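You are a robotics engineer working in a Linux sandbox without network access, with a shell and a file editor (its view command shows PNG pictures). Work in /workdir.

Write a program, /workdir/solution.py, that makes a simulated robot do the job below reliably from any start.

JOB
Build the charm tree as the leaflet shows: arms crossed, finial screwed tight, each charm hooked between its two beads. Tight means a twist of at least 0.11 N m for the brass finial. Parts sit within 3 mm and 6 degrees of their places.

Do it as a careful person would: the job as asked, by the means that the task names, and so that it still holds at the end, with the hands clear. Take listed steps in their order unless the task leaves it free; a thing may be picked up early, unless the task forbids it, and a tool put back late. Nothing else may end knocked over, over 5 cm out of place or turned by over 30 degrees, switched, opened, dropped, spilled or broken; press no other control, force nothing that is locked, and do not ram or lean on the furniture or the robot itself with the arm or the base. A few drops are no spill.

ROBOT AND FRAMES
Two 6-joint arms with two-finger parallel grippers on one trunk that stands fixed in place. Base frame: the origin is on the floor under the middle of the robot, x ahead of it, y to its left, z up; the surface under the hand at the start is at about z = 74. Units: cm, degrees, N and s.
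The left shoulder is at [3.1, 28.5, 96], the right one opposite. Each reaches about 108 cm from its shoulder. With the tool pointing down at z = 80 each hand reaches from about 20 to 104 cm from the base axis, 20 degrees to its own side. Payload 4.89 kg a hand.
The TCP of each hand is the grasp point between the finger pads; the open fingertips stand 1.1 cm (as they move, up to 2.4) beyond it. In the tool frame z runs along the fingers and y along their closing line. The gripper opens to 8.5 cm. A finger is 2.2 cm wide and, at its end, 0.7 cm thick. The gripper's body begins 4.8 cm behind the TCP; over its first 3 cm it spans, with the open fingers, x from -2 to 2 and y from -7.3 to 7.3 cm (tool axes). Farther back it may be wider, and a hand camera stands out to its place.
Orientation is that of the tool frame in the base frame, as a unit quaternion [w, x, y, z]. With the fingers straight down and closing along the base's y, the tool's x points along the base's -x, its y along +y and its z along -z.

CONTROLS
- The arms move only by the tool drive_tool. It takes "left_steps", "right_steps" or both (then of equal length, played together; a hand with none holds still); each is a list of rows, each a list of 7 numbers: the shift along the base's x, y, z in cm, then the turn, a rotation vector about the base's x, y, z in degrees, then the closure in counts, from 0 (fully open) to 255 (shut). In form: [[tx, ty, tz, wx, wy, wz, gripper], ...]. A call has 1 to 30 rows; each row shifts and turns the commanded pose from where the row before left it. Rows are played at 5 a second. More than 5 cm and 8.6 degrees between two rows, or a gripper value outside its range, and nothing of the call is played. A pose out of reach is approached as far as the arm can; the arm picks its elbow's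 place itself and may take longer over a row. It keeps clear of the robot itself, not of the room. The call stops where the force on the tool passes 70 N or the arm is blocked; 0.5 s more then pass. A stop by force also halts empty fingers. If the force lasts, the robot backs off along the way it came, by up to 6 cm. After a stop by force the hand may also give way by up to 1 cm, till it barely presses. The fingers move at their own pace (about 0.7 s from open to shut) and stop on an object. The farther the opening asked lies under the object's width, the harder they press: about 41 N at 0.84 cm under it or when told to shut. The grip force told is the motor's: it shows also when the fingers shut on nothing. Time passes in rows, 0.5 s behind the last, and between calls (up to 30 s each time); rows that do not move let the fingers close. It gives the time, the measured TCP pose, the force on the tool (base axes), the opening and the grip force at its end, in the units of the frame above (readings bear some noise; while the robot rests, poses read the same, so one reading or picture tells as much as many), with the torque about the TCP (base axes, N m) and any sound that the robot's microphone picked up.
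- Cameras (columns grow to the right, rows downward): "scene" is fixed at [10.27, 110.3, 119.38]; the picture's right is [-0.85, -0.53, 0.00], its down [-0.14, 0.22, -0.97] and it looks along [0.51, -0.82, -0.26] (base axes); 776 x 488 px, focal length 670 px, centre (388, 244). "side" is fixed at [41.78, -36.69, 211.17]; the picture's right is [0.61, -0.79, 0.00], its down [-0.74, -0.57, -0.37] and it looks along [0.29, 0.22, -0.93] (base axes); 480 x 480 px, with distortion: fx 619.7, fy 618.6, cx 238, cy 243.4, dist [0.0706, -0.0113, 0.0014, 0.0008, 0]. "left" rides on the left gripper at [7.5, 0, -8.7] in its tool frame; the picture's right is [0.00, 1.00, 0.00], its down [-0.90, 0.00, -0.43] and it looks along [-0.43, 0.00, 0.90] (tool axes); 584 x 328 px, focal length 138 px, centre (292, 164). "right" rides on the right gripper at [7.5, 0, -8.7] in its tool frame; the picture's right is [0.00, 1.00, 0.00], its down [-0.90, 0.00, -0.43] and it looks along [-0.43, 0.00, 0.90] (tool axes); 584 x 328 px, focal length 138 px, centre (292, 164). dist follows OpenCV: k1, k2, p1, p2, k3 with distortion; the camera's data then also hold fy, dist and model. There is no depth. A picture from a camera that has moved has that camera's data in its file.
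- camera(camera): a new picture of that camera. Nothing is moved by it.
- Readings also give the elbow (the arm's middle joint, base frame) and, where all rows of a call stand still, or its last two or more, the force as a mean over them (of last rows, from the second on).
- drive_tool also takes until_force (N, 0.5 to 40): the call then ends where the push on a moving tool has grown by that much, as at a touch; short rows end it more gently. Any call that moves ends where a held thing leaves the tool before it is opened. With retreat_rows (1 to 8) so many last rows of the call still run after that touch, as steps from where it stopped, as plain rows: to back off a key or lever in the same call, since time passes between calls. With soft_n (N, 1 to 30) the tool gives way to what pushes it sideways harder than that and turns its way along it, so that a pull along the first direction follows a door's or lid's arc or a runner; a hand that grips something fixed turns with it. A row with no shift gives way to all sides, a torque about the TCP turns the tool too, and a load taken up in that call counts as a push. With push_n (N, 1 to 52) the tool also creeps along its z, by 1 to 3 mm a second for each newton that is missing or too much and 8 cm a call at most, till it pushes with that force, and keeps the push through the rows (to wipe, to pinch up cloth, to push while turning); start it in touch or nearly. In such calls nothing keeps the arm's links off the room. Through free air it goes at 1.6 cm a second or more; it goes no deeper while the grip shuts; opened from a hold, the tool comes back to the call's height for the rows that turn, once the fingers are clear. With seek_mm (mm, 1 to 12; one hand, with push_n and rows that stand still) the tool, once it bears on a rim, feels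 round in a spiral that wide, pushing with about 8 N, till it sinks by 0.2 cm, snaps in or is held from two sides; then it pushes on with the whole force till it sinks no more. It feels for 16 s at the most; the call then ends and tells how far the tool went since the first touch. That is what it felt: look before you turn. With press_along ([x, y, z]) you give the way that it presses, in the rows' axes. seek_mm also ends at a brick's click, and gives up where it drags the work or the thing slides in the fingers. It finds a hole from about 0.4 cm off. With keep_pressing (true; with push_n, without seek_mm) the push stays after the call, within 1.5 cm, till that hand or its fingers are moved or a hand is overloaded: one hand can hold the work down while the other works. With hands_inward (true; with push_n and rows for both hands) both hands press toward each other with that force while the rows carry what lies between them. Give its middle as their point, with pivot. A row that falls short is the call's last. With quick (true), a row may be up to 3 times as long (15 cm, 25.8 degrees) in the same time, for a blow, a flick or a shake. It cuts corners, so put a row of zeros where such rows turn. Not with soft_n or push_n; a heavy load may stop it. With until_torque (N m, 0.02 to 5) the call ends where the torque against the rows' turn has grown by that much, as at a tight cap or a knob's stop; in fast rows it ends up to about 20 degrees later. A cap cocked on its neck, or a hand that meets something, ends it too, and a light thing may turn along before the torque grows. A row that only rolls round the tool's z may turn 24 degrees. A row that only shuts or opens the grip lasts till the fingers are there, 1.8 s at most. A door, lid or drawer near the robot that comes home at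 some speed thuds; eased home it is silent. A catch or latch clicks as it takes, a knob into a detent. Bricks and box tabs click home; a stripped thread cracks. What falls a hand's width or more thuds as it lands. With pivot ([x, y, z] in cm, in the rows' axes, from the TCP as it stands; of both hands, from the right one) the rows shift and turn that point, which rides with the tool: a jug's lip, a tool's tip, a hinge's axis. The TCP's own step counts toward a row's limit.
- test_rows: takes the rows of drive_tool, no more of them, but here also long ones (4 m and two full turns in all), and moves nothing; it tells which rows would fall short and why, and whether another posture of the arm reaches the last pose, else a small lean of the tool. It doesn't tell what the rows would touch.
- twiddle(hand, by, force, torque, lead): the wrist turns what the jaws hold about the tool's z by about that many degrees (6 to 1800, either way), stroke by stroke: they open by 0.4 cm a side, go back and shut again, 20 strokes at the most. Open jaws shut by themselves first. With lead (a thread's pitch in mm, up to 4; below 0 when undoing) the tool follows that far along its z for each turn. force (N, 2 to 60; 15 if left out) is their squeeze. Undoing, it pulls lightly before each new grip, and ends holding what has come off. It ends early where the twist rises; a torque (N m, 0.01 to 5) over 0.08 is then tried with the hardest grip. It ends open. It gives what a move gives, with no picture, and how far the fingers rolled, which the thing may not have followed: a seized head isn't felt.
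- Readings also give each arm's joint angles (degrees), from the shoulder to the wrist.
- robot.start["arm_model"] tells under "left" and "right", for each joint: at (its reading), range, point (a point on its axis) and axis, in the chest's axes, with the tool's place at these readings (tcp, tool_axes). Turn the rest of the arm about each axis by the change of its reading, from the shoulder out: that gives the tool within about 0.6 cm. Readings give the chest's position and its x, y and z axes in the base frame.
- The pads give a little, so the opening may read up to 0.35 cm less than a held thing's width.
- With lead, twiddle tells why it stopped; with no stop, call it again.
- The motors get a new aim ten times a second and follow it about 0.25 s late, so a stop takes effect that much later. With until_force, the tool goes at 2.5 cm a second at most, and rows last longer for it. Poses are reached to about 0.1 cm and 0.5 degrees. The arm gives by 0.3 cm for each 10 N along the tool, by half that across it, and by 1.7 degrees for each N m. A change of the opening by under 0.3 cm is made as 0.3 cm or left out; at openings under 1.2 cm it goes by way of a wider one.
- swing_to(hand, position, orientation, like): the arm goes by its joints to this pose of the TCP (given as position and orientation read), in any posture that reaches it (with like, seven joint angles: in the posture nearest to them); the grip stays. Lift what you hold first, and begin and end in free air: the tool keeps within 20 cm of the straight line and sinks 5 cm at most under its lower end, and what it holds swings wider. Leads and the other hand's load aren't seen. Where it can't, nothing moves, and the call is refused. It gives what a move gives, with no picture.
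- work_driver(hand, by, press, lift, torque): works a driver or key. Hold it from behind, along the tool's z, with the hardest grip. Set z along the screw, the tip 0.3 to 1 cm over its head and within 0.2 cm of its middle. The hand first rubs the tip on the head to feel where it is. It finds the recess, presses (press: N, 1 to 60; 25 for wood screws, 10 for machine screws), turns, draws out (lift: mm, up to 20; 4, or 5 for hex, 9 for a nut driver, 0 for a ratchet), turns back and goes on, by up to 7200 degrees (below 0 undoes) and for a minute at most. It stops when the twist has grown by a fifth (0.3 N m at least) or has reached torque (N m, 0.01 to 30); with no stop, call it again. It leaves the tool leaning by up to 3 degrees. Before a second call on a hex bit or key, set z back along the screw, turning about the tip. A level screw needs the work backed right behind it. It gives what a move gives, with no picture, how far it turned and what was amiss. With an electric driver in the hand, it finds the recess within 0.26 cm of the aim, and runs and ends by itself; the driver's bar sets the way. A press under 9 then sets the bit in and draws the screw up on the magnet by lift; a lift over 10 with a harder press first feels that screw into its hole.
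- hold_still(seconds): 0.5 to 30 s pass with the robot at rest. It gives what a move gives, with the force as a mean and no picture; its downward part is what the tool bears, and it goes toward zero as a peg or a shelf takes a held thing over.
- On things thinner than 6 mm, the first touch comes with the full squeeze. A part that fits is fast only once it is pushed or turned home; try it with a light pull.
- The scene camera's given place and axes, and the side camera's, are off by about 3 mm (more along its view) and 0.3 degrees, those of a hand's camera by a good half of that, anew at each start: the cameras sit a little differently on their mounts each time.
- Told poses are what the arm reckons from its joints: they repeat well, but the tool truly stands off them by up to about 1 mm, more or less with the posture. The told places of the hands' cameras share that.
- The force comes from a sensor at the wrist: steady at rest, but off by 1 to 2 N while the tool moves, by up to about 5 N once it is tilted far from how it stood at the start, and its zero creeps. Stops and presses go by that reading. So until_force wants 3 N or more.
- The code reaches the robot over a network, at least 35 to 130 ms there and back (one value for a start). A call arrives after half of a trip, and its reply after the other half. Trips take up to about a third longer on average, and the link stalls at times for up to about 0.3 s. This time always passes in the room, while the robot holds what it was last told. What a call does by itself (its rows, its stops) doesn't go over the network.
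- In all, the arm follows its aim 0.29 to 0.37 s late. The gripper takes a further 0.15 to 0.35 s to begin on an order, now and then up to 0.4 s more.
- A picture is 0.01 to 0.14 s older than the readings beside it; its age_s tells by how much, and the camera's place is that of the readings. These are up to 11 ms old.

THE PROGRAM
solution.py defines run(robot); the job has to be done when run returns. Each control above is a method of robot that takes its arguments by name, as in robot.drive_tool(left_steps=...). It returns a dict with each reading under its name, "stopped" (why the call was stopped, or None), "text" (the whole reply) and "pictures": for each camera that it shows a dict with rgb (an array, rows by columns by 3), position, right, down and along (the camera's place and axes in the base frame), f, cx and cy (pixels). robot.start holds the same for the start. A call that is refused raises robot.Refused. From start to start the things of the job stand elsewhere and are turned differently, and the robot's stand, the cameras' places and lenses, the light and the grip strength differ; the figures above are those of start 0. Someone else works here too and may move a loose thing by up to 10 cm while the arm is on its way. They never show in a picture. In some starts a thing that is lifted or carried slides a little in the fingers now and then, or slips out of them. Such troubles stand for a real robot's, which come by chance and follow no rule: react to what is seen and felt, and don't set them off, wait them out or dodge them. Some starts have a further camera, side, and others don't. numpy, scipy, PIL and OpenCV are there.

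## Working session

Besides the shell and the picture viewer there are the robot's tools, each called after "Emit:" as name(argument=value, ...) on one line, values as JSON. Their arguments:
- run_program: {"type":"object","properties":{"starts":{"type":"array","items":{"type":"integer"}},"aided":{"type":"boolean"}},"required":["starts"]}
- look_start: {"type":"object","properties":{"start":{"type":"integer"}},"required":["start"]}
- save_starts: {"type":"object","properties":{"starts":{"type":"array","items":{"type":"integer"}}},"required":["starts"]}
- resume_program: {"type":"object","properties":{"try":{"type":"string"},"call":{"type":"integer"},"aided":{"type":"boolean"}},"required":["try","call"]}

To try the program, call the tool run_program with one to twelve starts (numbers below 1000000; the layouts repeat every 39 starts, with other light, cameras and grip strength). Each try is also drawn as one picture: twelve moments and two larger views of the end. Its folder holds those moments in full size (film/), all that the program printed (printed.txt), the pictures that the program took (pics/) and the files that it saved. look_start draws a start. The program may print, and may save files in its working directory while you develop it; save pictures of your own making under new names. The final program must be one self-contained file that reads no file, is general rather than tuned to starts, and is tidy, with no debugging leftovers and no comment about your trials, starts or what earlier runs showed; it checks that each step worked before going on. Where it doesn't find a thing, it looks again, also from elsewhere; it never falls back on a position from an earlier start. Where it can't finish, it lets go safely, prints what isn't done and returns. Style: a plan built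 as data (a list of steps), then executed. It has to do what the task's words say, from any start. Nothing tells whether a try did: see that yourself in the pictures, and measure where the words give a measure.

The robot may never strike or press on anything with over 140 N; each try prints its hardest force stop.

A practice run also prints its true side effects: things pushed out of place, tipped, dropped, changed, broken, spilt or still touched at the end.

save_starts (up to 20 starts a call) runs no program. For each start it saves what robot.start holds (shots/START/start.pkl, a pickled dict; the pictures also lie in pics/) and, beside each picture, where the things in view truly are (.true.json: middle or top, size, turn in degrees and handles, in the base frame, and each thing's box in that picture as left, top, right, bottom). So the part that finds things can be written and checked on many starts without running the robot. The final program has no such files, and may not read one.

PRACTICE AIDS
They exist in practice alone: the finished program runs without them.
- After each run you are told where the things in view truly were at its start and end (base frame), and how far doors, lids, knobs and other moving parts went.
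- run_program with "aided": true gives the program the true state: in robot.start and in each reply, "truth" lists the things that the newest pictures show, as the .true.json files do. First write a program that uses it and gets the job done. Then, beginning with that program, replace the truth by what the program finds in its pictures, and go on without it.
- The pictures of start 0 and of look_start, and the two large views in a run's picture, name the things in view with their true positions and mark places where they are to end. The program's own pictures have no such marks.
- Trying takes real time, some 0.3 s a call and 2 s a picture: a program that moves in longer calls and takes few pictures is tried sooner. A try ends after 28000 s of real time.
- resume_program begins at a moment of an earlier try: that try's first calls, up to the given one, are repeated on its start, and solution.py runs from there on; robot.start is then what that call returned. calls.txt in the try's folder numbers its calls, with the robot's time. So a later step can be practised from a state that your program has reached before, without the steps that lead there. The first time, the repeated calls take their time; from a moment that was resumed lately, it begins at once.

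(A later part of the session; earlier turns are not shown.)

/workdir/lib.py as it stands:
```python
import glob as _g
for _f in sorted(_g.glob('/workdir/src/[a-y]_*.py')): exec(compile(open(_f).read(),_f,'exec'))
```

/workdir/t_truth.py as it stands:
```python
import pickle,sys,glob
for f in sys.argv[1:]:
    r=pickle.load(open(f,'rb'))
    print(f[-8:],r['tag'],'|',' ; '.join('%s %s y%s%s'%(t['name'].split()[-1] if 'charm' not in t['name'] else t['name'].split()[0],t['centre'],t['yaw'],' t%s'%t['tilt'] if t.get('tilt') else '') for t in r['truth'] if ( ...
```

```bash
cd /workdir; cp solution.py keep/solution_013.py
cat runs/013_start1/log.txt | cut -c1-230 | head -120
```

```text
   5.6 c003 look v001 right look_around-survey (71.0 -23.9 110.0) tilt 0
   8.1 c005 look v002 right look_around-survey (91.0 -16.1 108.0) tilt 15
  15.2 c008 look v003 left look_around-survey (71.0 32.0 110.0) tilt 0
  17.7 c010 look v004 left look_around-survey (93.0 34.0 108.0) tilt 20
  20.2 c012 look v005 left look_around-survey (91.0 11.9 108.0) tilt 20
  22.6 c014 look v006 left look_around-survey (72.1 6.0 110.0) tilt 0
  22.6 c014 survey 16 things; tree 0 [] []
  22.6 c014 == STEP foot real 43
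  59.7 c018 look v007 right take-new (88.5 -8.0 84.3) tilt 0
  59.7 c018   locate 1 moved (-0.07 0.20 0.00) foot err (0.09 0.03 0.00) yaw 0.1 lean 0.0/0 match 0.71
  64.1 c021 look v008 right take-new (88.4 -7.8 78.4) tilt 0
  64.1 c021   locate 1 moved (-0.01 0.03 0.00) foot err (0.08 0.06 0.00) yaw 0.1 lean 0.0/0 match 0.68
  66.6 c023 look v009 right take-new (88.4 -7.8 78.4) tilt 0
  66.6 c023   seen (-0.04 -0.04 0.08 0.23 0.03 0.01) foot err (0.08 0.06 0.00) yaw 0.1 lean 0.0/0
  68.8 c024   took foot right 3.99 F (0.7 -0.2 -12.8)
  70.6 c025   stop: stopped in row 6 (right hand): the held thing left the tool | [] ('(0.8 0.1 -0.4)', '(72.93 -7.98 75.53)', 2.38)
  70.6 c025 SETBACK in travel_to the right hand did not arrive: stopped in row 6 (right hand): the held thing left the tool; the commanded pose is now the measured one
  70.6 c025 !! FAILED foot the right hand did not arrive: stopped in row 6 (right hand): the held thing left the tool; the commanded pose is now the measured one
  80.7 c030 look v010 right look_around-survey (71.0 -24.0 110.0) tilt 0
  83.1 c032 look v011 right look_around-survey (91.0 -16.0 108.0) tilt 15
  90.0 c035 look v012 left look_around-survey (70.9 32.0 110.0) tilt 0
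  92.5 c037 look v013 left look_around-survey (93.1 34.0 108.0) tilt 20
  95.0 c039 look v014 left look_around-survey (90.9 11.9 108.0) tilt 20
  97.5 c041 look v015 left look_around-survey (72.0 6.0 110.0) tilt 0
  97.5 c041 survey 16 things; tree 0 [] []
  97.5 c041 == STEP foot real 207
 129.8 c045 look v016 right take-new (81.0 -7.7 84.3) tilt 0
 129.8 c045   locate 1 moved (-0.08 0.20 0.00) foot err (0.04 0.01 0.00) yaw -2.1 lean 0.0/0 match 0.73
 134.4 c048 look v017 right take-new (81.0 -7.5 78.3) tilt 0
 134.4 c048   locate 1 moved (-0.00 0.03 0.00) foot err (0.04 0.03 0.00) yaw -2.1 lean 0.0/0 match 0.67
 136.9 c050 look v018 right take-new (81.0 -7.4 78.3) tilt 0
 136.9 c050   seen (-0.02 -0.02 0.09 0.22 0.39 -0.01) foot err (0.04 0.03 0.00) yaw -1.1 lean 0.0/0
 139.1 c051   took foot right 3.99 F (0.4 0.3 -12.5)
 140.7 c053 look v019 right move_to-stand_foot (73.0 -8.0 79.9) tilt 0
 140.7 c053   seen (-0.03 -0.00 0.02 0.14 -0.28 -0.01) foot err (0.02 -0.02 0.01) yaw 0.2 lean 0.2/0
 140.7 c053   gauge (0.00 0.00 0.00 0.00 0.00 0.00) px 0.2 before foot err (0.02 -0.02 0.01) yaw 0.2 lean 0.2/0 after foot err (0.02 -0.02 0.01) yaw 0.2 lean 0.2/0
 144.8 c055   stop: stopped in row 11 (right hand): FORCE | [] ('(-1.2 -0.6 -9.3)', '(72.91 -7.98 74.01)', 3.99)
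 144.8 c055   fitted True (-0.04 0.02 0.01) F (-1.2 -0.6 -9.3)
 150.1 c058 look v020 right move_to-stand_foot (73.0 -7.9 84.4) tilt 0
 150.1 c058   locate 1 moved (0.09 -0.06 0.00) foot err (0.10 -0.03 0.00) yaw 0.3 lean 0.0/0 match 0.70
 150.1 c058 == STEP mast real 266
 162.5 c062 look v021 left take-new (102.0 11.9 89.8) tilt 60
 162.5 c062   locate 1 moved (-0.01 0.01 0.00) mast err (0.12 -0.09 0.05) yaw 0.1 lean 0.0/0 match 0.77
 166.9 c065 look v022 left take-new (107.2 11.2 86.8) tilt 60
 166.9 c065   locate 1 moved (0.04 0.01 0.00) mast err (0.16 -0.08 0.05) yaw 0.1 lean 0.0/0 match 0.78
 169.4 c067 look v023 left take-new (107.1 11.2 86.8) tilt 60
 169.4 c067   seen (-0.00 0.03 0.08 -0.07 -0.35 0.14) mast err (0.16 0.02 -0.05) yaw 0.1 lean 0.0/0
 171.7 c068   took mast left 1.95 F (-3.1 -1.9 0.0)
 175.8 c070 look v024 left build_in-put_on (72.8 -7.6 91.1) tilt 60
 175.8 c070   seen (0.08 0.01 -0.09 0.01 0.22 0.03) mast err (0.17 -0.90 2.29) yaw 0.4 lean 1.2/14
 175.8 c070   gauge (0.00 0.00 0.00 0.00 0.00 0.00) px 0.2 before mast err (0.17 -0.90 2.29) yaw 0.4 lean 1.2/14 after mast err (0.17 -0.90 2.29) yaw 0.4 lean 1.2/14
 175.8 c070   locate 1 moved (0.02 -0.15 0.00) foot err (0.12 -0.18 0.00) yaw 0.3 lean 0.0/0 match 0.47
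 180.3 c073   stop: stopped in row 6 (left hand): FORCE | [] ('(1.3 0.3 0.2)', '(72.91 -8.15 78.01)', 2.28)
 184.8 c076   stop: stopped in row 7 (left hand): FORCE | [] ('(0.3 0.0 2.9)', '(73.34 -8.34 78.02)', 2.28)
 189.8 c079   stop: stopped in row 8 (left hand): FORCE | [] ('(0.9 0.4 0.9)', '(73.01 -7.98 78.06)', 2.28)
 194.3 c082   stop: stopped in row 7 (left hand): FORCE | [] ('(0.3 0.0 2.3)', '(73.20 -8.12 78.07)', 2.24)
 199.1 c085   stop: stopped in row 8 (left hand): FORCE | [] ('(0.9 1.1 0.1)', '(72.85 -8.25 78.06)', 2.28)
 203.4 c088   stop: stopped in row 7 (left hand): FORCE | [] ('(-0.3 -0.9 2.6)', '(73.21 -7.95 78.16)', 2.21)
 208.3 c091   stop: stopped in row 8 (left hand): FORCE | [] ('(1.2 0.6 1.5)', '(73.00 -8.39 78.12)', 2.24)
 212.8 c094   stop: stopped in row 7 (left hand): FORCE | [] ('(0.0 -0.1 2.5)', '(73.33 -8.46 78.16)', 2.21)
 217.8 c097   stop: stopped in row 8 (left hand): FORCE | [] ('(-0.4 -0.2 1.8)', '(72.76 -7.75 78.23)', 2.21)
 222.7 c100   stop: stopped in row 8 (left hand): FORCE | [] ('(0.5 -0.6 1.5)', '(73.34 -8.26 78.24)', 2.21)
 227.8 c103   stop: stopped in row 9 (left hand): FORCE | [] ('(1.4 1.5 0.9)', '(72.74 -7.95 78.25)', 2.21)
 232.5 c106   stop: stopped in row 7 (left hand): FORCE | [] ('(-0.1 -1.1 2.1)', '(72.99 -7.92 78.32)', 2.15)
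 237.4 c109   stop: stopped in row 8 (left hand): FORCE | [] ('(1.0 1.0 0.6)', '(73.27 -8.44 78.29)', 2.21)
 239.9 c111   fitted False (-0.12 -0.14 3.19) F (1.7 0.1 1.2)
 241.1 c113 look v025 left build_in-put_on (72.7 -7.9 91.0) tilt 60
 241.1 c113   seen (-0.02 0.01 0.03 0.01 -0.03 0.01) mast err (0.32 -1.31 2.62) yaw 7.6 lean 0.4/13
 241.1 c113   gauge (0.00 0.00 0.00 0.00 0.00 0.00) px 0.2 before mast err (0.32 -1.31 2.62) yaw 7.6 lean 0.4/13 after mast err (0.32 -1.31 2.62) yaw 7.6 lean 0.4/13
 241.1 c113   locate 1 moved (0.02 -0.01 0.00) foot err (0.13 -0.19 0.00) yaw 0.3 lean 0.0/0 match 0.45
 245.2 c116   stop: stopped in row 4 (left hand): FORCE | [] ('(0.3 -0.3 2.4)', '(73.14 -8.14 78.33)', 2.15)
 249.9 c119   stop: stopped in row 8 (left hand): FORCE | [] ('(0.5 -0.6 2.2)', '(73.25 -8.43 78.33)', 2.15)
 254.7 c122   stop: stopped in row 8 (left hand): FORCE | [] ('(0.3 -0.8 1.8)', '(72.86 -7.95 78.36)', 2.15)
 259.1 c125   stop: stopped in row 7 (left hand): FORCE | [] ('(0.9 0.2 1.5)', '(73.25 -8.03 78.38)', 2.11)
 264.0 c128   stop: stopped in row 8 (left hand): FORCE | [] ('(1.0 0.5 0.2)', '(72.97 -8.19 78.38)', 2.15)
 268.6 c131   stop: stopped in row 7 (left hand): FORCE | [] ('(-0.6 -0.9 2.0)', '(73.12 -8.06 78.45)', 2.11)
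 273.2 c134   stop: stopped in row 8 (left hand): FORCE | [] ('(0.5 0.4 1.5)', '(73.14 -8.27 78.43)', 2.11)
 277.9 c137   stop: stopped in row 8 (left hand): FORCE | [] ('(0.3 0.2 1.8)', '(73.37 -8.56 78.44)', 2.11)
 283.0 c140   stop: stopped in row 8 (left hand): FORCE | [] ('(0.2 0.2 2.5)', '(72.75 -7.82 78.43)', 2.11)
 287.8 c143   stop: stopped in row 7 (left hand): FORCE | [] ('(-0.7 -0.6 2.2)', '(73.48 -8.28 78.51)', 2.11)
 292.7 c146   stop: stopped in row 8 (left hand): FORCE | [] ('(1.8 1.8 0.6)', '(72.80 -7.97 78.48)', 2.11)
 297.2 c149   stop: stopped in row 7 (left hand): FORCE | [] ('(-0.3 -0.8 1.7)', '(72.81 -7.89 78.53)', 2.08)
 302.3 c152   stop: stopped in row 9 (left hand): FORCE | [] ('(1.5 0.8 1.0)', '(73.30 -8.43 78.52)', 2.08)
 304.8 c154   fitted False (-0.02 -0.20 3.29) F (2.9 0.6 1.6)
 304.8 c154 !! FAILED mast the mast does not go on
 308.9 c156 look v026 left put_back-new (107.0 11.2 91.2) tilt 60
 308.9 c156   seen (-0.06 0.00 0.04 -0.01 -0.21 0.01) mast err (1.81 -0.84 2.71) yaw 6.4 lean 0.9/13
 308.9 c156   gauge (0.00 0.00 0.00 0.00 0.00 0.00) px 0.4 before mast err (1.81 -0.84 2.71) yaw 6.4 lean 0.9/13 after mast err (1.81 -0.84 2.71) yaw 6.4 lean 0.9/13
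 313.0 c158   stop: stopped in row 8 (left hand): FORCE | [] ('(-2.6 -1.0 -0.5)', '(107.48 11.34 76.91)', 1.95)
 318.0 c161   stop: stopped in row 10 (left hand): FORCE | [] ('(-2.3 -1.7 1.6)', '(107.74 11.16 76.73)', 1.95)
 322.9 c164   stop: stopped in row 8 (left hand): FORCE | [] ('(-2.4 -1.3 2.2)', '(107.42 11.12 76.77)', 1.95)
 327.6 c167   stop: stopped in row 8 (left hand): FORCE | [] ('(-2.3 -1.4 1.9)', '(107.70 11.30 76.75)', 1.95)
 332.3 c170   stop: stopped in row 8 (left hand): FORCE | [] ('(-2.3 -1.4 1.8)', '(107.46 11.00 76.76)', 1.95)
 337.0 c173   stop: stopped in row 8 (left hand): FORCE | [] ('(-2.4 -1.5 1.7)', '(107.43 11.26 76.75)', 1.95)
 342.0 c176   stop: stopped in row 9 (left hand): FORCE | [] ('(-2.3 -1.6 2.0)', '(107.72 10.98 76.77)', 1.95)
 346.9 c179   stop: stopped in row 9 (left hand): FORCE | [] ('(-1.8 -1.1 2.2)', '(107.99 11.04 76.75)', 1.95)
 352.0 c182   stop: stopped in row 8 (left hand): FORCE | [] ('(-2.6 -2.0 2.0)', '(107.23 11.23 76.74)', 1.95)
 356.9 c185   stop: stopped in row 8 (left hand): FORCE | [] ('(-2.4 -1.8 2.1)', '(107.92 11.24 76.74)', 1.95)
 361.7 c188   stop: stopped in row 8 (left hand): FORCE | [] ('(-2.3 -1.6 1.7)', '(107.27 11.05 76.73)', 1.95)
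 366.4 c191   stop: stopped in row 8 (left hand): FORCE | [] ('(-2.1 -1.6 2.1)', '(107.21 11.34 76.76)', 1.95)
 371.4 c194   stop: stopped in row 9 (left hand): FORCE | [] ('(-2.3 -1.6 1.8)', '(107.77 10.91 76.75)', 1.95)
 374.3 c196   fitted False (0.07 0.02 3.52) F (-2.6 -1.4 0.1)
 379.6 c198   put back
 392.4 c203 look v027 right look_around-survey (71.0 -24.0 110.0) tilt 0
 394.9 c205 look v028 right look_around-survey (91.0 -16.0 107.9) tilt 15
 404.2 c209 look v029 left look_around-survey (71.0 32.0 110.0) tilt 0
 406.7 c211 look v030 left look_around-survey (92.9 34.0 108.0) tilt 20
 409.4 c213 look v031 left look_around-survey (91.0 11.9 108.0) tilt 20
 411.8 c215 look v032 left look_around-survey (72.0 6.1 110.1) tilt 0
 419.6 c217 look v033 left look_around-survey (82.0 20.0 108.0) tilt 5
 422.5 c219 look v034 left look_around-survey (84.0 52.0 108.0) tilt 5
 426.3 c221 look v035 left look_around-survey (63.0 18.0 108.1) tilt 10
 433.2 c224 look v036 right look_around-survey (78.0 -6.0 109.0) tilt 5
 436.6 c226 look v037 right look_around-survey (84.0 -42.0 108.0) tilt 5
 439.9 c228 look v038 right look_around-survey (63.0 -12.0 108.0) tilt 10
 439.9 c228 survey 15 things; tree 1 [('mast', 1)] []
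 439.9 c228 == STEP mast real 551
 439.9 c228 SETBACK in take no such part is seen within reach
 439.9 c228 !! FAILED mast no such part is seen within reach
 446.5 c231 look v039 right look_around-survey (71.0 -24.1 110.1) tilt 0
```

View /workdir/runs/013_start1/film.png

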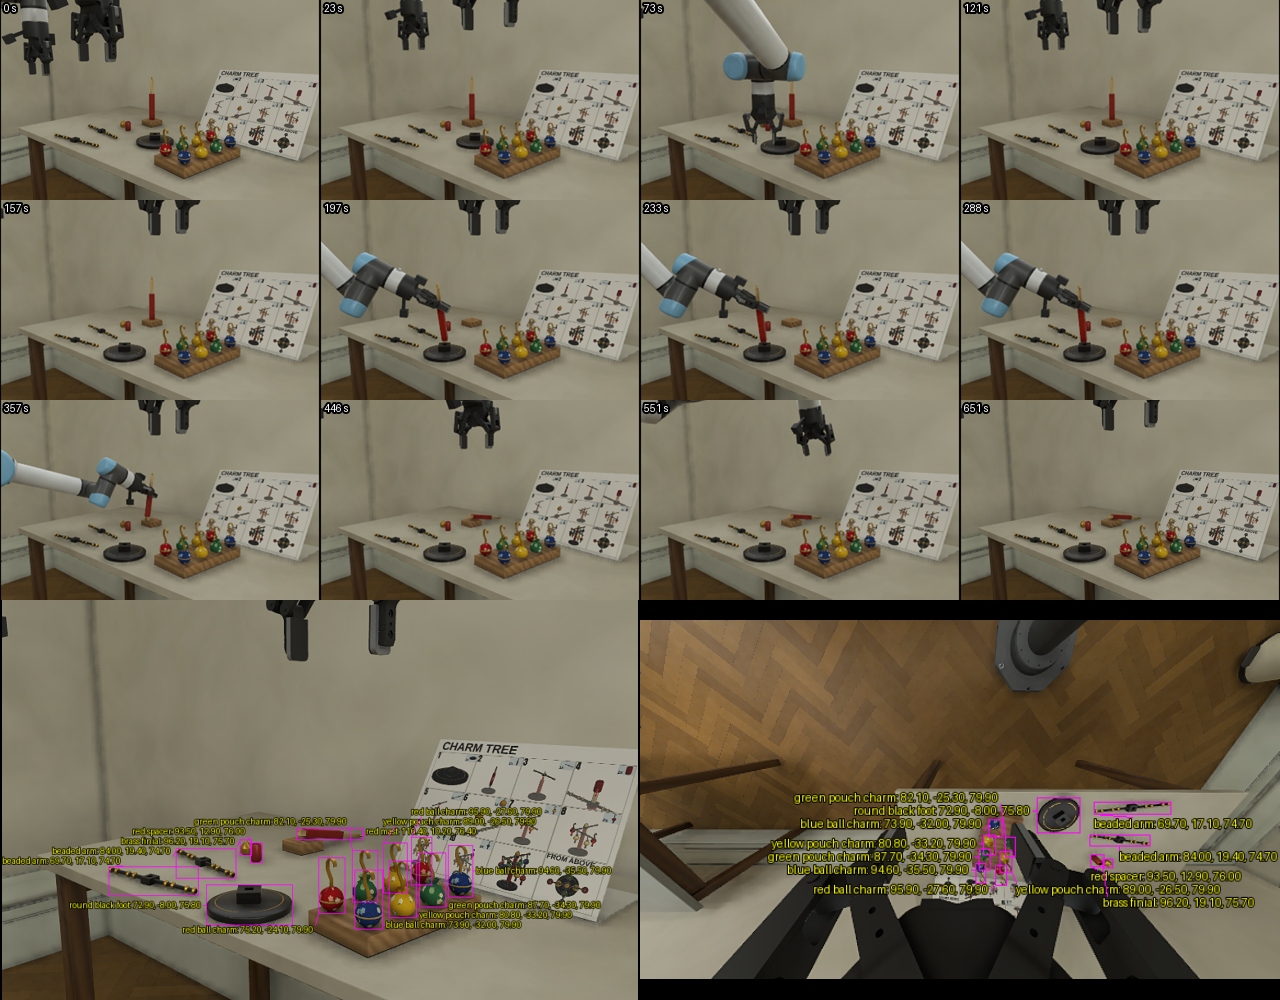

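```bash
cd /workdir; cat t_ov.py t_state.py; OMP_NUM_THREADS=1 python3 t_ov.py 2 runs/013_start1/v023.pkl runs/013_start1/v024.pkl; python3 t_truth.py runs/013_start1/v023.pkl runs/013_start1/v024.pkl | cut -c1-600; sed -n 60,75p runs/013_start1/calls.txt | cut -c1-300
```

```text
import sys
from t_state import *
ims=[]
for f in sys.argv[2:]:
    j,v,r=job_at(f); k=int(sys.argv[1])
    ims.append(overlay(v,j.bench.things,k,None if k<3 else (146,0,438,300)))
n=2 if len(ims)>1 else 1
if len(ims)%n: ims.append(ims[0]*0)
cv2.imwrite('v/a.png',np.vstack([np.hstack(ims[i:i+n]) for i in range(0,len(ims),n)])[...,::-1])
import pickle
from dev import *
class FakeRobot:
    start={}
def job_at(f,other_tool=None):
    r=pickle.load(open(f,'rb'))
    j=Job(FakeRobot(),PLAN); things=[]
    for k,p,s in r['things']:
        t=Thing(k,p); t.seat=s; things.append(t)
    j.bench=Bench(things,r['edge']); j.site=r['site']; j.results={k:things[i] for k,i in r['results'].items()}; j.lenses=r['lenses']
    if r['held']: j.held=Hold(r['held'][0],things[r['held'][1]],r['held'][2],*(list(r['held'][3:])+[None,None])[:2])
    set_tool(j,r['hand'],r['tool'],r['width']); set_tool(j,other(r['hand']),PARKED[other(r['hand'])],8.5)
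    v=View(r['picture'],r['tool'],r['width'])
    if r['hand'] in j.lenses: v.correct(*j.lenses[r['hand']])
    return j,v,r
def set_tool(j,h,T,w):
    j.readings[h+'_position']=T[:3,3]; j.readings[h+'_orientation']=Rotation.from_matrix(T[:3,:3]).as_quat(scalar_first=True); j.readings[h+'_grip_width']=w
v023.pkl take-new | foot [72.9, -8.0, 75.8] y45.0 ; mast [107.4, 11.2, 85.9] y-97.0
v024.pkl build_in-put_on | foot [72.9, -8.0, 75.8] y45.0 ; mast [72.9, -7.0, 87.9] y-135.0 t14
60 156.9 s drive_tool
61 162.5 s drive_tool
62 162.6 s camera
63 163.8 s drive_tool
64 166.9 s drive_tool
65 167.0 s camera
66 169.4 s drive_tool
67 169.5 s camera
68 171.7 s drive_tool
69 175.8 s drive_tool
70 175.9 s camera
71 177.1 s drive_tool
72 178.4 s drive_tool
73 180.3 s drive_tool
74 181.7 s drive_tool
75 182.8 s drive_tool
```

View /workdir/v/a.png

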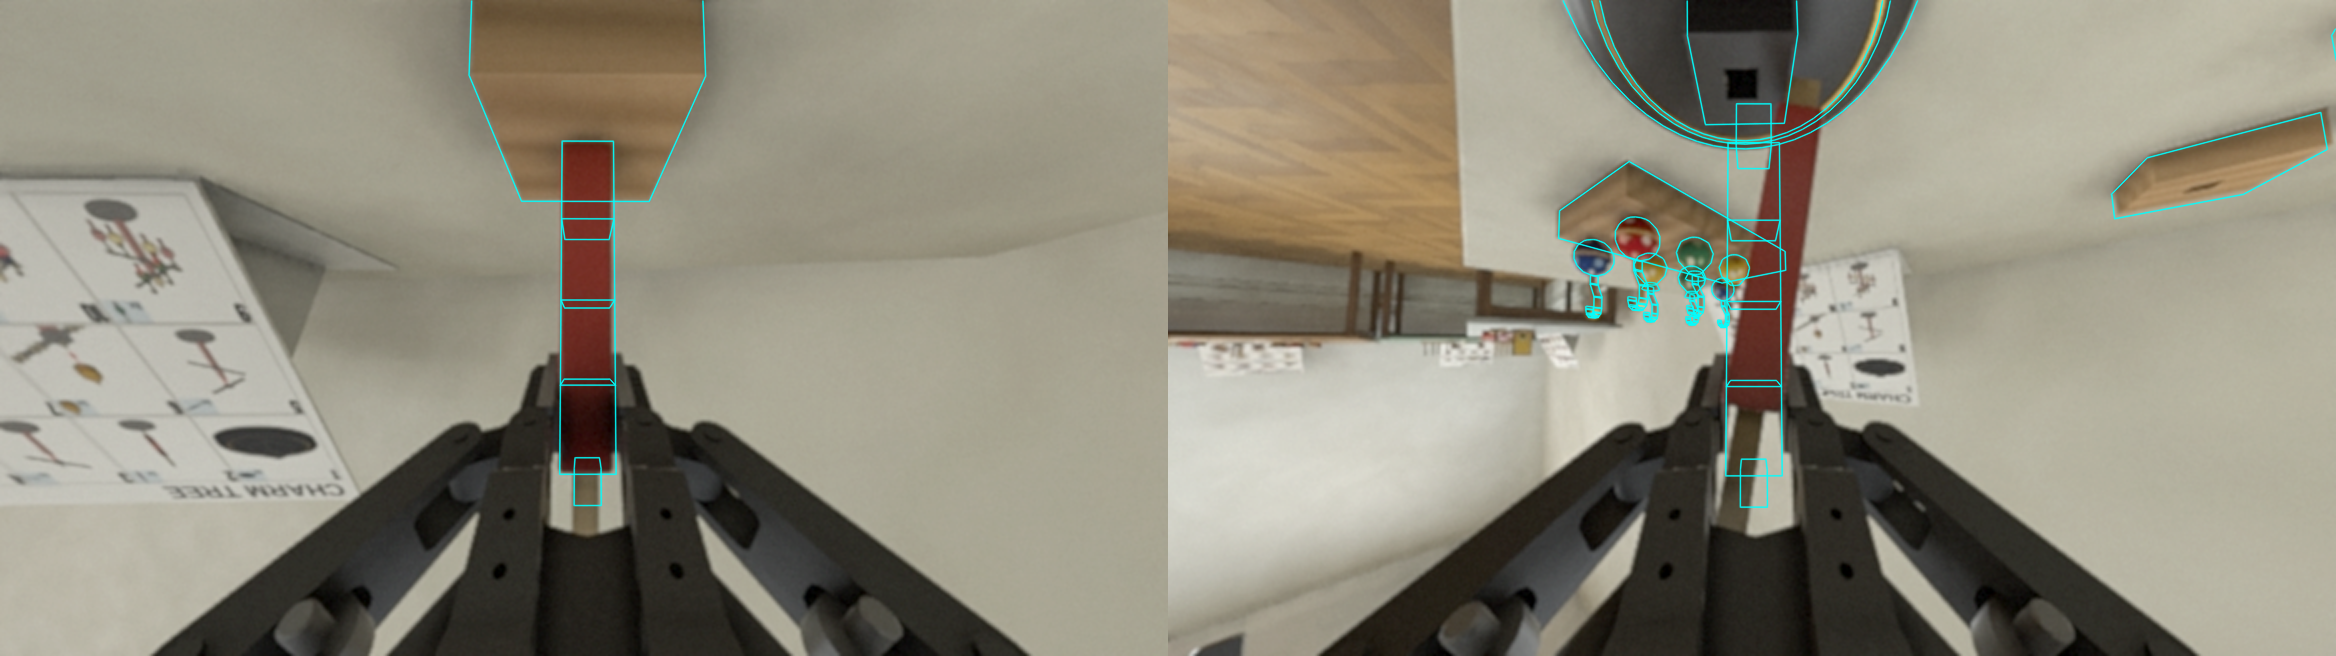

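```bash
cd /workdir; for s in 2 3 5 6 7 8 10 11 12 13 14; do echo "--- $s"; grep -E "FAILED|survey [0-9]|fitted False|^real" runs/013_start$s/log.txt | cut -c1-200; grep gauge runs/013_start$s/log.txt | awk '{for(i=1;i<=NF;i++) if($i=="px" && $(i+1)>0.6) print}' | cut -c1-220; done; grep -B14 -A3 "FAILED" runs/013_start5/log.txt | cut -c1-220
```

```text
--- 2
  21.8 c014 survey 16 things; tree 0 [] []
  66.7 c021 !! FAILED foot the foot is not where it should be
  91.2 c036 survey 16 things; tree 0 [] []
 838.4 c308 survey 16 things; tree 14 [] []
real 1017
 243.3 c100   gauge (0.00 0.00 0.00 0.00 0.00 0.00) px 0.8 before spacer err (0.06 -0.09 -0.01) yaw 0.0 lean 0.2/0 after spacer err (0.06 -0.09 -0.01) yaw 0.0 lean 0.2/0
 280.8 c118   gauge (0.00 0.00 0.00 0.00 0.00 0.00) px 0.9 before arm err (-0.06 -0.11 0.20) yaw -0.4 lean 0.5/1 after arm err (-0.06 -0.11 0.20) yaw -0.4 lean 0.5/1
 316.7 c135   gauge (0.00 0.00 0.00 0.00 0.00 0.00) px 0.9 before finial err (0.06 -0.11 0.01) yaw 0.0 lean 0.1/0 after finial err (0.06 -0.11 0.01) yaw 0.0 lean 0.1/0
 585.0 c182   gauge (-0.03 -0.02 -0.03 0.14 1.82 0.04) px 1.1 before yellow charm err (0.11 0.02 0.20) yaw -0.3 lean 0.1/2 after yellow charm err (0.01 0.08 0.23) yaw -0.3 lean 1.8/2
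 651.6 c216   gauge (0.02 0.00 0.05 -0.02 1.03 0.01) px 1.0 before red charm err (0.07 -0.07 -0.01) yaw -0.4 lean 0.6/1 after red charm err (0.00 0.00 -0.06) yaw -0.4 lean 0.5/1
 692.8 c235   gauge (0.03 0.02 0.03 -0.06 0.97 0.03) px 1.0 before green charm err (-0.06 -0.08 -0.05) yaw -0.3 lean 0.1/0 after green charm err (0.03 -0.03 -0.09) yaw -0.3 lean 0.9/0
--- 3
  21.5 c014 survey 16 things; tree 0 [] []
 786.0 c294 survey 16 things; tree 14 [] []
real 906
  72.7 c026   gauge (0.03 -0.03 0.33 0.21 0.35 0.00) px 2.1 before foot err (-0.06 0.07 0.35) yaw -0.1 lean 0.3/1 after foot err (-0.05 0.04 0.02) yaw -0.1 lean 0.7/1
 108.1 c043   gauge (-0.06 0.06 0.03 0.05 0.31 0.12) px 0.9 before mast err (-0.03 -0.00 -0.01) yaw 0.2 lean 0.2/0 after mast err (0.09 -0.05 0.02) yaw 0.0 lean 0.4/0
 146.5 c066   gauge (-0.02 0.03 0.25 -0.01 0.48 0.08) px 1.5 before arm err (-0.07 0.04 0.21) yaw -0.0 lean 0.2/0 after arm err (-0.04 0.04 -0.04) yaw -0.1 lean 0.6/0
 184.8 c084   gauge (-0.02 0.05 0.24 -0.03 -0.99 0.02) px 1.6 before spacer err (-0.02 -0.00 -0.01) yaw 0.0 lean 0.3/0 after spacer err (-0.01 -0.09 -0.23) yaw 0.0 lean 0.8/0
 636.8 c220   gauge (0.00 0.00 0.00 0.00 0.00 0.00) px 0.7 before green charm err (0.08 0.10 -0.05) yaw 0.3 lean 0.3/1 after green charm err (0.08 0.10 -0.05) yaw 0.3 lean 0.3/1
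--- 5
  21.8 c014 survey 16 things; tree 0 [] []
 136.8 c058 !! FAILED lower arm the arm is not rightly in the fingers
 169.5 c076 survey 16 things; tree 2 [] []
 865.6 c316 survey 16 things; tree 14 [] []
real 1053
 191.9 c087   gauge (0.12 0.00 0.20 -0.00 0.34 0.29) px 2.3 before arm err (0.04 0.02 0.25) yaw -0.5 lean 0.2/0 after arm err (-0.05 -0.06 0.05) yaw -0.8 lean 0.6/0
 267.6 c123   gauge (0.03 0.07 -0.09 -0.06 -0.32 0.25) px 1.0 before arm err (-0.03 -0.05 -0.03) yaw 0.2 lean 0.1/0 after arm err (-0.00 0.02 0.06) yaw -0.0 lean 0.4/0
--- 6
  20.6 c014 survey 16 things; tree 0 [] []
 772.2 c290 survey 16 things; tree 14 [] []
real 926
 129.0 c059   gauge (-0.11 0.03 -0.03 -0.01 -0.62 0.01) px 1.4 before arm err (-0.06 -0.02 -0.01) yaw 0.1 lean 0.3/0 after arm err (0.04 0.01 0.02) yaw 0.1 lean 0.8/0
 241.6 c114   gauge (0.00 0.00 0.00 0.00 0.00 0.00) px 0.8 before finial err (0.18 -0.01 -0.00) yaw 0.0 lean 0.5/1 after finial err (0.18 -0.01 -0.00) yaw 0.0 lean 0.5/1
 513.0 c163   gauge (-0.11 -0.01 -0.08 0.02 0.05 0.00) px 1.0 before yellow charm err (-0.04 -0.03 0.03) yaw 0.8 lean 0.5/1 after yellow charm err (-0.16 -0.02 0.09) yaw 0.8 lean 0.5/1
 599.3 c200   gauge (0.00 0.00 0.00 0.00 0.00 0.00) px 0.9 before red charm err (0.02 0.01 -0.09) yaw -0.4 lean 0.4/0 after red charm err (0.02 0.01 -0.09) yaw -0.4 lean 0.4/0
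--- 7
  20.6 c014 survey 16 things; tree 0 [] []
 767.2 c285 survey 16 things; tree 14 [] []
real 944
 161.2 c076   gauge (-0.07 -0.00 0.19 0.02 -2.86 0.01) px 1.6 before spacer err (0.03 -0.02 -0.02) yaw 0.0 lean 0.1/0 after spacer err (0.01 -0.01 -0.21) yaw 0.0 lean 3.0/0
 197.9 c094   gauge (0.00 0.00 0.00 0.00 0.00 0.00) px 0.7 before arm err (0.09 -0.09 -0.04) yaw 0.1 lean 0.2/1 after arm err (0.09 -0.09 -0.04) yaw 0.1 lean 0.2/1
--- 8
  20.7 c014 survey 16 things; tree 0 [] []
 799.7 c293 survey 16 things; tree 14 [] []
real 980
 138.6 c060   gauge (0.09 0.00 0.28 -0.01 -0.57 -0.06) px 2.3 before arm err (0.09 0.05 0.25) yaw 0.0 lean 0.0/0 after arm err (0.02 -0.02 -0.03) yaw 0.1 lean 0.6/0
 176.6 c078   gauge (-0.06 0.00 0.21 0.02 -3.08 -0.01) px 1.9 before spacer err (0.02 0.03 0.05) yaw 0.0 lean 0.4/1 after spacer err (-0.02 0.05 -0.17) yaw 0.0 lean 3.3/1
 223.6 c104   gauge (0.00 0.00 0.00 0.00 0.00 0.00) px 0.7 before arm err (0.01 0.02 0.00) yaw -0.2 lean 0.3/0 after arm err (0.01 0.02 0.00) yaw -0.2 lean 0.3/0
 262.3 c121   gauge (0.10 0.00 0.10 -0.01 0.30 -0.01) px 1.6 before finial err (0.11 -0.01 0.02) yaw 0.0 lean 0.1/0 after finial err (-0.01 0.03 -0.04) yaw 0.0 lean 0.4/0
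--- 10
  22.2 c014 survey 16 things; tree 0 [] []
 595.2 c191 !! FAILED second yellow charm the right hand has no clear way
 637.2 c213 survey 16 things; tree 7 [] []
 660.4 c223 !! FAILED second yellow charm the right hand has no clear way
 724.5 c259 survey 16 things; tree 7 [] []
 748.5 c269 !! FAILED second yellow charm the right hand has no clear way
 788.8 c290 survey 16 things; tree 7 [] []
 812.3 c300 !! FAILED second yellow charm the right hand has no clear way
 852.2 c321 survey 16 things; tree 7 [] []
 875.6 c331 !! FAILED second yellow charm the right hand has no clear way
 915.6 c352 survey 16 things; tree 7 [] []
1166.0 c471 survey 16 things; tree 13 [] []
real 1281
 165.1 c072   gauge (-0.14 0.04 -0.01 -0.10 0.62 -0.03) px 1.4 before arm err (-0.09 0.15 -0.05) yaw -0.0 lean 0.2/0 after arm err (0.03 0.08 0.00) yaw 0.0 lean 0.5/0
 251.1 c111   gauge (0.00 0.00 0.00 0.00 0.00 0.00) px 0.8 before arm err (-0.07 -0.08 -0.02) yaw -0.0 lean 0.2/0 after arm err (-0.07 -0.08 -0.02) yaw -0.0 lean 0.2/0
 946.7 c364   gauge (0.00 0.00 0.00 0.00 0.00 0.00) px 0.8 before red charm err (0.13 -0.06 -0.03) yaw -0.0 lean 0.7/1 after red charm err (0.13 -0.06 -0.03) yaw -0.0 lean 0.7/1
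--- 11
  22.5 c014 survey 16 things; tree 0 [] []
 802.4 c298 survey 15 things; tree 14 [('charm block', 1)] []
real 1058
 127.8 c058   gauge (-0.08 0.05 0.36 -0.03 0.58 0.25) px 2.2 before arm err (-0.13 0.04 0.41) yaw -0.2 lean 0.2/0 after arm err (-0.04 0.01 0.05) yaw -0.4 lean 0.7/0
 166.6 c076   gauge (0.00 0.00 0.00 0.00 0.00 0.00) px 0.8 before spacer err (0.03 -0.01 0.01) yaw 0.0 lean 0.3/0 after spacer err (0.03 -0.01 0.01) yaw 0.0 lean 0.3/0
 205.0 c094   gauge (-0.00 0.05 0.47 -0.03 -0.13 0.17) px 3.2 before arm err (0.09 0.09 0.46) yaw 0.0 lean 0.3/2 after arm err (0.06 0.12 -0.01) yaw -0.1 lean 0.3/2
 241.9 c111   gauge (0.00 0.00 0.00 0.00 0.00 0.00) px 0.9 before finial err (0.16 -0.04 -0.04) yaw 0.0 lean 0.1/0 after finial err (0.16 -0.04 -0.04) yaw 0.0 lean 0.1/0
 561.9 c178   gauge (0.00 0.00 0.00 0.00 0.00 0.00) px 0.7 before red charm err (0.09 -0.01 0.03) yaw 0.4 lean 0.4/0 after red charm err (0.09 -0.01 0.03) yaw 0.4 lean 0.4/0
 700.3 c247   gauge (0.00 0.00 0.00 0.00 0.00 0.00) px 0.7 before blue charm err (0.01 -0.04 0.24) yaw 0.3 lean 0.2/1 after blue charm err (0.01 -0.04 0.24) yaw 0.3 lean 0.2/1
--- 12
  22.3 c014 survey 16 things; tree 0 [] []
 119.2 c053 !! FAILED lower arm the arm is not where it should be
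 147.5 c069 survey 16 things; tree 2 [] []
 847.8 c313 survey 16 things; tree 14 [] []
real 1034
  68.7 c025   gauge (0.00 0.00 0.00 0.00 0.00 0.00) px 0.7 before foot err (0.10 -0.06 -0.01) yaw -0.2 lean 0.1/0 after foot err (0.10 -0.06 -0.01) yaw -0.2 lean 0.1/0
 207.4 c098   gauge (-0.07 0.00 0.19 0.01 -2.66 -0.00) px 1.4 before spacer err (0.00 -0.04 -0.03) yaw 0.0 lean 0.3/1 after spacer err (-0.01 -0.04 -0.22) yaw 0.0 lean 2.9/1
 245.0 c116   gauge (0.00 0.00 0.00 0.00 0.00 0.00) px 0.7 before arm err (-0.01 0.05 0.00) yaw -0.5 lean 0.4/0 after arm err (-0.01 0.05 0.00) yaw -0.5 lean 0.4/0
 613.8 c204   gauge (0.00 0.00 0.00 0.00 0.00 0.00) px 0.7 before red charm err (-0.03 0.03 -0.07) yaw -0.4 lean 0.3/0 after red charm err (-0.03 0.03 -0.07) yaw -0.4 lean 0.3/0
 773.3 c275   gauge (0.00 0.00 0.00 0.00 0.00 0.00) px 0.7 before blue charm err (0.01 0.04 -0.04) yaw -0.5 lean 0.3/1 after blue charm err (0.01 0.04 -0.04) yaw -0.5 lean 0.3/1
--- 13
  21.6 c014 survey 16 things; tree 0 [] []
 810.2 c306 survey 16 things; tree 14 [] []
real 960
 158.5 c075   gauge (-0.04 -0.01 -0.08 0.00 1.55 0.06) px 1.1 before arm err (0.08 -0.03 -0.04) yaw 0.1 lean 0.3/0 after arm err (0.12 -0.08 0.04) yaw 0.0 lean 1.7/0
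 201.0 c094   gauge (0.31 0.02 0.16 -0.01 3.51 -0.00) px 2.5 before spacer err (0.00 0.02 -0.02) yaw 0.0 lean 0.2/0 after spacer err (-0.11 -0.14 0.12) yaw 0.0 lean 3.7/0
--- 14
  22.5 c014 survey 16 things; tree 0 [] []
 321.2 c154   fitted False (-0.04 -0.06 2.20) F (-0.9 0.1 -0.5)
 925.8 c339 survey 16 things; tree 14 [] []
real 1043
 106.0 c043   gauge (0.07 -0.04 0.13 0.07 -0.46 -0.14) px 1.5 before mast err (0.20 -0.04 0.14) yaw -0.1 lean 0.1/1 after mast err (0.17 -0.05 0.00) yaw -0.1 lean 0.5/1
 179.7 c078   gauge (0.00 0.00 0.00 0.00 0.00 0.00) px 0.7 before spacer err (0.00 -0.03 -0.01) yaw 0.0 lean 0.2/0 after spacer err (0.00 -0.03 -0.01) yaw 0.0 lean 0.2/0
 254.3 c113   gauge (0.02 -0.02 0.19 -0.01 -0.12 0.00) px 1.6 before finial err (-0.15 -0.11 -0.01) yaw 0.0 lean 0.3/0 after finial err (-0.20 -0.12 -0.19) yaw 0.0 lean 0.4/0
 579.1 c190   gauge (0.04 0.02 0.13 -0.22 0.99 -0.05) px 1.5 before yellow charm err (0.02 -0.15 0.50) yaw -0.4 lean 0.4/2 after yellow charm err (-0.12 -0.11 0.38) yaw -0.4 lean 1.3/2
 669.9 c227   gauge (0.07 0.03 0.22 -0.26 -0.32 -0.03) px 1.1 before red charm err (-0.02 -0.10 0.35) yaw -0.5 lean 0.4/2 after red charm err (-0.07 -0.05 0.13) yaw -0.4 lean 0.7/2
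 713.8 c245   gauge (0.14 -0.02 0.29 0.20 -1.11 -0.00) px 1.2 before red charm err (-0.04 0.14 0.25) yaw -0.3 lean 0.7/2 after red charm err (-0.03 0.10 -0.06) yaw -0.4 lean 1.8/2
 758.8 c263   gauge (0.00 0.00 0.00 0.00 0.00 0.00) px 0.7 before green charm err (-0.03 0.02 0.00) yaw -0.1 lean 0.3/1 after green charm err (-0.03 0.02 0.00) yaw -0.1 lean 0.3/1
 798.8 c281   gauge (0.00 0.00 0.00 0.00 0.00 0.00) px 0.7 before green charm err (-0.05 0.03 0.03) yaw -0.5 lean 0.6/1 after green charm err (-0.05 0.03 0.03) yaw -0.5 lean 0.6/1
 114.7 c046   stop: stopped in row 19 (left hand): FORCE | [] ('(-2.1 1.1 1.3)', '(68.06 -0.52 75.70)', 2.0)
 114.7 c046   fitted True (-0.02 0.06 -0.00) F (-2.1 1.1 1.3)
 120.2 c049 look v016 left build_in-put_on (64.5 2.9 92.0) tilt 50
 120.2 c049   locate 1 moved (0.07 -0.10 -0.05) mast err (0.14 -0.19 -0.00) yaw -0.1 lean 0.0/0 match 0.81
 120.2 c049 == STEP lower arm real 280
 127.8 c052 look v017 left take-new (79.1 32.1 82.5) tilt 0
 127.8 c052   locate 1 moved (-0.08 0.08 0.00) arm err (0.03 -0.00 0.00) yaw 0.1 lean 0.0/0 match 0.72
 132.4 c055 look v018 left take-new (79.1 32.1 76.6) tilt 0
 132.4 c055   locate 1 moved (0.02 0.01 0.00) arm err (0.05 0.01 0.00) yaw 0.2 lean 0.0/0 match 0.52
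 134.9 c057 look v019 left take-new (79.1 32.1 76.6) tilt 0
 134.9 c057   seen (0.01 0.01 -0.06 -0.00 0.34 0.05) arm err (0.05 0.01 0.00) yaw 0.2 lean 0.0/0
 136.8 c058   stop: stopped in row 7 (left hand): the held thing left the tool | [] ('(-0.6 0.0 0.7)', '(79.03 32.07 77.12)', 0.0)
 136.8 c058 SETBACK in feel_grip the arm is not rightly in the fingers
 136.8 c058 SETBACK in take the arm is not rightly in the fingers
 136.8 c058 !! FAILED lower arm the arm is not rightly in the fingers
 150.4 c064 look v020 right look_around-survey (71.0 -24.0 110.0) tilt 0
 152.9 c066 look v021 right look_around-survey (90.9 -16.0 108.0) tilt 15
 162.0 c070 look v022 left look_around-survey (71.0 32.0 110.0) tilt 0
```

```bash
cd /workdir; awk '/== STEP finial real/,/== STEP finial tight/' runs/013_start14/log.txt | cut -c1-200; echo; awk '/== STEP second yellow/{n++} n==1' runs/013_start10/log.txt | head -22 | cut -c1-200; cat t1.py; cat dev.py
```

```text
 232.8 c102 == STEP finial real 338
 239.0 c105 look v032 left take-new (101.9 38.4 82.5) tilt 20
 239.0 c105   locate 1 moved (0.14 -0.16 0.00) finial err (0.15 -0.03 0.00) yaw 0.0 lean 0.0/0 match 0.82
 243.6 c108 look v033 left take-new (104.2 38.3 76.8) tilt 20
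 243.6 c108   locate 1 moved (0.07 -0.01 0.00) finial err (0.21 -0.04 0.00) yaw 0.0 lean 0.0/0 match 0.79
 246.1 c110 look v034 left take-new (104.2 38.3 76.8) tilt 20
 246.1 c110   seen (-0.06 -0.01 0.01 -0.01 -0.39 0.01) finial err (0.21 -0.04 0.00) yaw 0.0 lean 0.0/0
 248.4 c111   took finial left 2.92 F (2.1 -0.6 -0.6)
 254.3 c113 look v035 left build_in-put_on (75.1 13.1 101.9) tilt 20
 254.3 c113   seen (0.02 -0.02 0.19 -0.01 -0.12 0.00) finial err (-0.15 -0.11 -0.01) yaw 0.0 lean 0.3/0
 254.3 c113   gauge (0.02 -0.02 0.19 -0.01 -0.12 0.00) px 1.6 before finial err (-0.15 -0.11 -0.01) yaw 0.0 lean 0.3/0 after finial err (-0.20 -0.12 -0.19) yaw 0.0 lean 0.4/0
 254.3 c113   locate 5 moved (0.02 0.07 -0.00) mast err (0.03 0.06 0.05) yaw 0.3 lean 0.1/0 match 0.72
 260.5 c116   stop: stopped in row 9 (left hand): FORCE | [] ('(-1.4 -0.2 1.8)', '(73.03 15.90 97.82)', 2.92)
 265.1 c119   stop: stopped in row 7 (left hand): FORCE | [] ('(-1.4 0.7 1.2)', '(72.79 15.89 97.83)', 2.92)
 270.1 c122   stop: stopped in row 8 (left hand): FORCE | [] ('(-1.3 0.2 0.9)', '(73.14 16.09 97.82)', 2.92)
 274.9 c125   stop: stopped in row 8 (left hand): FORCE | [] ('(-1.6 0.1 0.6)', '(72.99 15.77 97.80)', 2.92)
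 279.8 c128   stop: stopped in row 8 (left hand): FORCE | [] ('(-1.2 0.6 1.0)', '(72.92 16.24 97.83)', 2.92)
 284.6 c131   stop: stopped in row 8 (left hand): FORCE | [] ('(-1.3 0.4 1.4)', '(73.05 15.88 97.82)', 2.92)
 289.3 c134   stop: stopped in row 7 (left hand): FORCE | [] ('(-1.3 0.5 1.8)', '(72.76 16.09 97.81)', 2.92)
 294.0 c137   stop: stopped in row 8 (left hand): FORCE | [] ('(-1.5 0.5 1.4)', '(72.55 15.74 97.80)', 2.92)
 299.2 c140   stop: stopped in row 8 (left hand): FORCE | [] ('(-1.1 0.2 1.2)', '(73.29 16.15 97.82)', 2.92)
 303.9 c143   stop: stopped in row 6 (left hand): FORCE | [] ('(-1.0 0.4 1.2)', '(72.79 15.62 97.79)', 2.92)
 308.7 c146   stop: stopped in row 7 (left hand): FORCE | [] ('(-1.4 0.0 1.6)', '(73.07 16.26 97.83)', 2.92)
 313.5 c149   stop: stopped in row 8 (left hand): FORCE | [] ('(-0.8 -0.1 0.8)', '(73.32 15.96 97.79)', 2.92)
 318.4 c152   stop: stopped in row 8 (left hand): FORCE | [] ('(-1.4 0.3 1.4)', '(72.59 16.01 97.83)', 2.92)
 321.2 c154   fitted False (-0.04 -0.06 2.20) F (-0.9 0.1 -0.5)
 322.4 c156 look v036 left build_in-put_on (75.2 13.2 102.1) tilt 20
 322.4 c156   seen (-0.07 -0.04 0.06 0.02 -0.09 0.00) finial err (-0.21 -0.15 -0.20) yaw 0.0 lean 0.1/0
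 322.4 c156   gauge (0.00 0.00 0.00 0.00 0.00 0.00) px 0.5 before finial err (-0.21 -0.15 -0.20) yaw 0.0 lean 0.1/0 after finial err (-0.21 -0.15 -0.20) yaw 0.0 lean 0.1/0
 322.4 c156   locate 5 moved (0.00 0.02 -0.00) mast err (0.03 0.06 0.05) yaw 0.3 lean 0.0/0 match 0.75
 328.2 c159   stop: stopped in row 8 (left hand): FORCE | [] ('(-1.1 0.2 1.1)', '(72.91 15.96 97.81)', 2.92)
 333.6 c162   fitted True (-0.20 -0.13 0.41) F (-1.4 0.2 0.8)
 338.9 c165 look v037 left build_in-put_on (74.9 17.2 106.0) tilt 20
 338.9 c165   locate 1 moved (-0.04 -0.03 0.03) finial err (-0.01 0.03 0.03) yaw 0.0 lean 0.0/0 match 0.69
 338.9 c165 == STEP finial tight real 459

 579.2 c182 == STEP second yellow charm real 728
 586.0 c185 look v044 right take-new (86.8 -32.3 91.9) tilt 10
 586.0 c185   locate 1 moved (0.14 0.03 0.00) yellow charm err (0.06 -0.02 -0.02) yaw 0.4 lean 0.0/0 match 0.61
 590.4 c188 look v045 right take-new (86.0 -32.6 86.0) tilt 10
 590.4 c188   locate 1 moved (0.05 0.03 0.00) yellow charm err (0.11 0.01 -0.02) yaw 0.4 lean 0.0/0 match 0.63
 592.9 c190 look v046 right take-new (86.0 -32.6 86.0) tilt 10
 592.9 c190   seen (-0.07 0.01 0.02 -0.03 -0.17 0.00) yellow charm err (0.11 0.01 -0.02) yaw 0.4 lean 0.0/0
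 595.2 c191   took yellow charm right 1.89 F (0.4 0.6 -0.5)
 595.2 c191 SETBACK in travel_to the right hand has no clear way
 595.2 c191 !! FAILED second yellow charm the right hand has no clear way
 599.3 c193 look v047 right put_back-new (86.0 -32.6 89.5) tilt 10
 599.3 c193   seen (-0.06 -0.00 0.03 -0.02 0.15 0.01) yellow charm err (0.07 -0.07 -0.04) yaw 0.3 lean 0.2/0
 599.3 c193   gauge (0.00 0.00 0.00 0.00 0.00 0.00) px 0.2 before yellow charm err (0.07 -0.07 -0.04) yaw 0.3 lean 0.2/0 after yellow charm err (0.07 -0.07 -0.04) yaw 0.3 lean 0.2/0
 605.4 c195   stop: stopped in row 20 (right hand): FORCE | [] ('(-0.3 1.2 0.7)', '(85.81 -32.62 84.40)', 1.89)
 605.4 c195   fitted True (0.05 0.02 0.00) F (-0.3 1.2 0.7)
 610.7 c197   put back
 618.0 c201 look v048 right look_around-survey (71.0 -24.0 110.0) tilt 0
 620.5 c203 look v049 right look_around-survey (91.0 -16.0 108.0) tilt 15
 629.5 c207 look v050 left look_around-survey (71.0 32.0 110.0) tilt 0
 632.0 c209 look v051 left look_around-survey (93.0 34.0 108.0) tilt 20
 634.7 c211 look v052 left look_around-survey (90.9 12.0 108.0) tilt 20
 637.2 c213 look v053 left look_around-survey (72.0 6.0 110.1) tilt 0
from t_state import *
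import time,glob
np.set_printoptions(precision=1,suppress=True,linewidth=200)
for f in [f for s in (9,24,4) for f in sorted(glob.glob(f'runs/012_start{s}/v0*.pkl'))]:
    r=pickle.load(open(f,'rb'))
    if not(r['tag'].startswith('take') and r['held']) or not r['results']: continue
    j,v,r=job_at(f); h=r['hand']
    step=next(s for s in PLAN if s.name not in j.results and s.kind)
    S=shift(z=LIFT)@r['tool']; set_tool(j,h,S,r['width']); j.held.thing.pose=S@inv(j.held.grip)
    goal=j.aim(goals_for(step,j.frame(step.on)),step.way)
    T=goal@step.way[0]@j.held.grip
    t=time.time(); w=j.way_to(h,T); t=time.time()-t
    A=ARMS[h]; obst=j.bench.balls([j.held.thing]); load=j.held.thing.balls(inv(j.held.grip))
    print(f[9:],step.name,'%.1fs'%t,None if w is None else ('room %.1f'%A.room(A.joints(np.vstack(w),5),r['width'],obst,j.bench.edge,load).min(),[tuple(int(x) for x in l[0][:3,3]) for l in w]+[tuple(int(x) for x in w[-1][-1][:3,3])]))
from lib import *
import tools
KINDS={'round black foot':'foot','red mast':'mast','beaded arm':'arm','red spacer':'spacer','brass finial':'finial','mast block':'mast block','charm block':'charm block','yellow pouch charm':'yellow charm','red ball charm':'red charm','green pouch charm':'green charm','blue ball charm':'blue charm'}
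def true_thing(t):
    k=KINDS[t['name']]; c=t['centre']; z=c[2]-t['size'][2]/2
    if k.endswith('charm'): z+=10.0
    return Thing(k,shift(c[0],c[1],z)@turn(z=t['yaw']))
def true_bench(s,edge):
    return Bench([true_thing(t) for t in tools.truth(s) if t['name'] in KINDS],edge)
import json
EDGES={int(k):v for k,v in json.load(open('/workdir/edges.json')).items()}
def layout(s):
    b=true_bench(s%39,EDGES[s%39])
    if not b.all('mast block'): b.things.append(Thing('mast block',shift(z=-.7)@b.all('mast')[0].pose))
    if not b.all('charm block'):
        c=[t for t in b.things if t.kind.endswith('charm')]; p=np.mean([t.pose[:3,3] for t in c],0)
        b.things.append(Thing('charm block',shift(p[0],p[1],74)@turn(z=heading(c[0].pose))))
    return b
def tool_of(d,h):
    T=np.eye(4); T[:3,:3]=Rotation.from_quat(d[h+'_orientation'],scalar_first=True).as_matrix(); T[:3,3]=d[h+'_position']; return T
def overlay(v,things,k=3,box=None,gamma=.75,extra=None):
    shapes,shown=v.draw(things)
    im=cv2.resize(np.clip((v.picture['rgb']/255.)**gamma*255,0,255).astype(np.uint8),None,fx=k,fy=k,interpolation=cv2.INTER_CUBIC)
    for i,s in enumerate(shapes):
        if s.thing is not None and (shown==i).any(): cv2.polylines(im,[((s.pixels+.5)*k*16-8).astype(np.int32)],True,(0,255,255),1,cv2.LINE_AA,4)
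    if extra is not None:
        for p,c in extra:
            for q in p: cv2.circle(im,tuple(((q+.5)*k).astype(int)),1,c,-1)
    if box is not None: im=im[max(0,int(box[1]*k)):int(box[3]*k),max(0,int(box[0]*k)):int(box[2]*k)]
    return im
```

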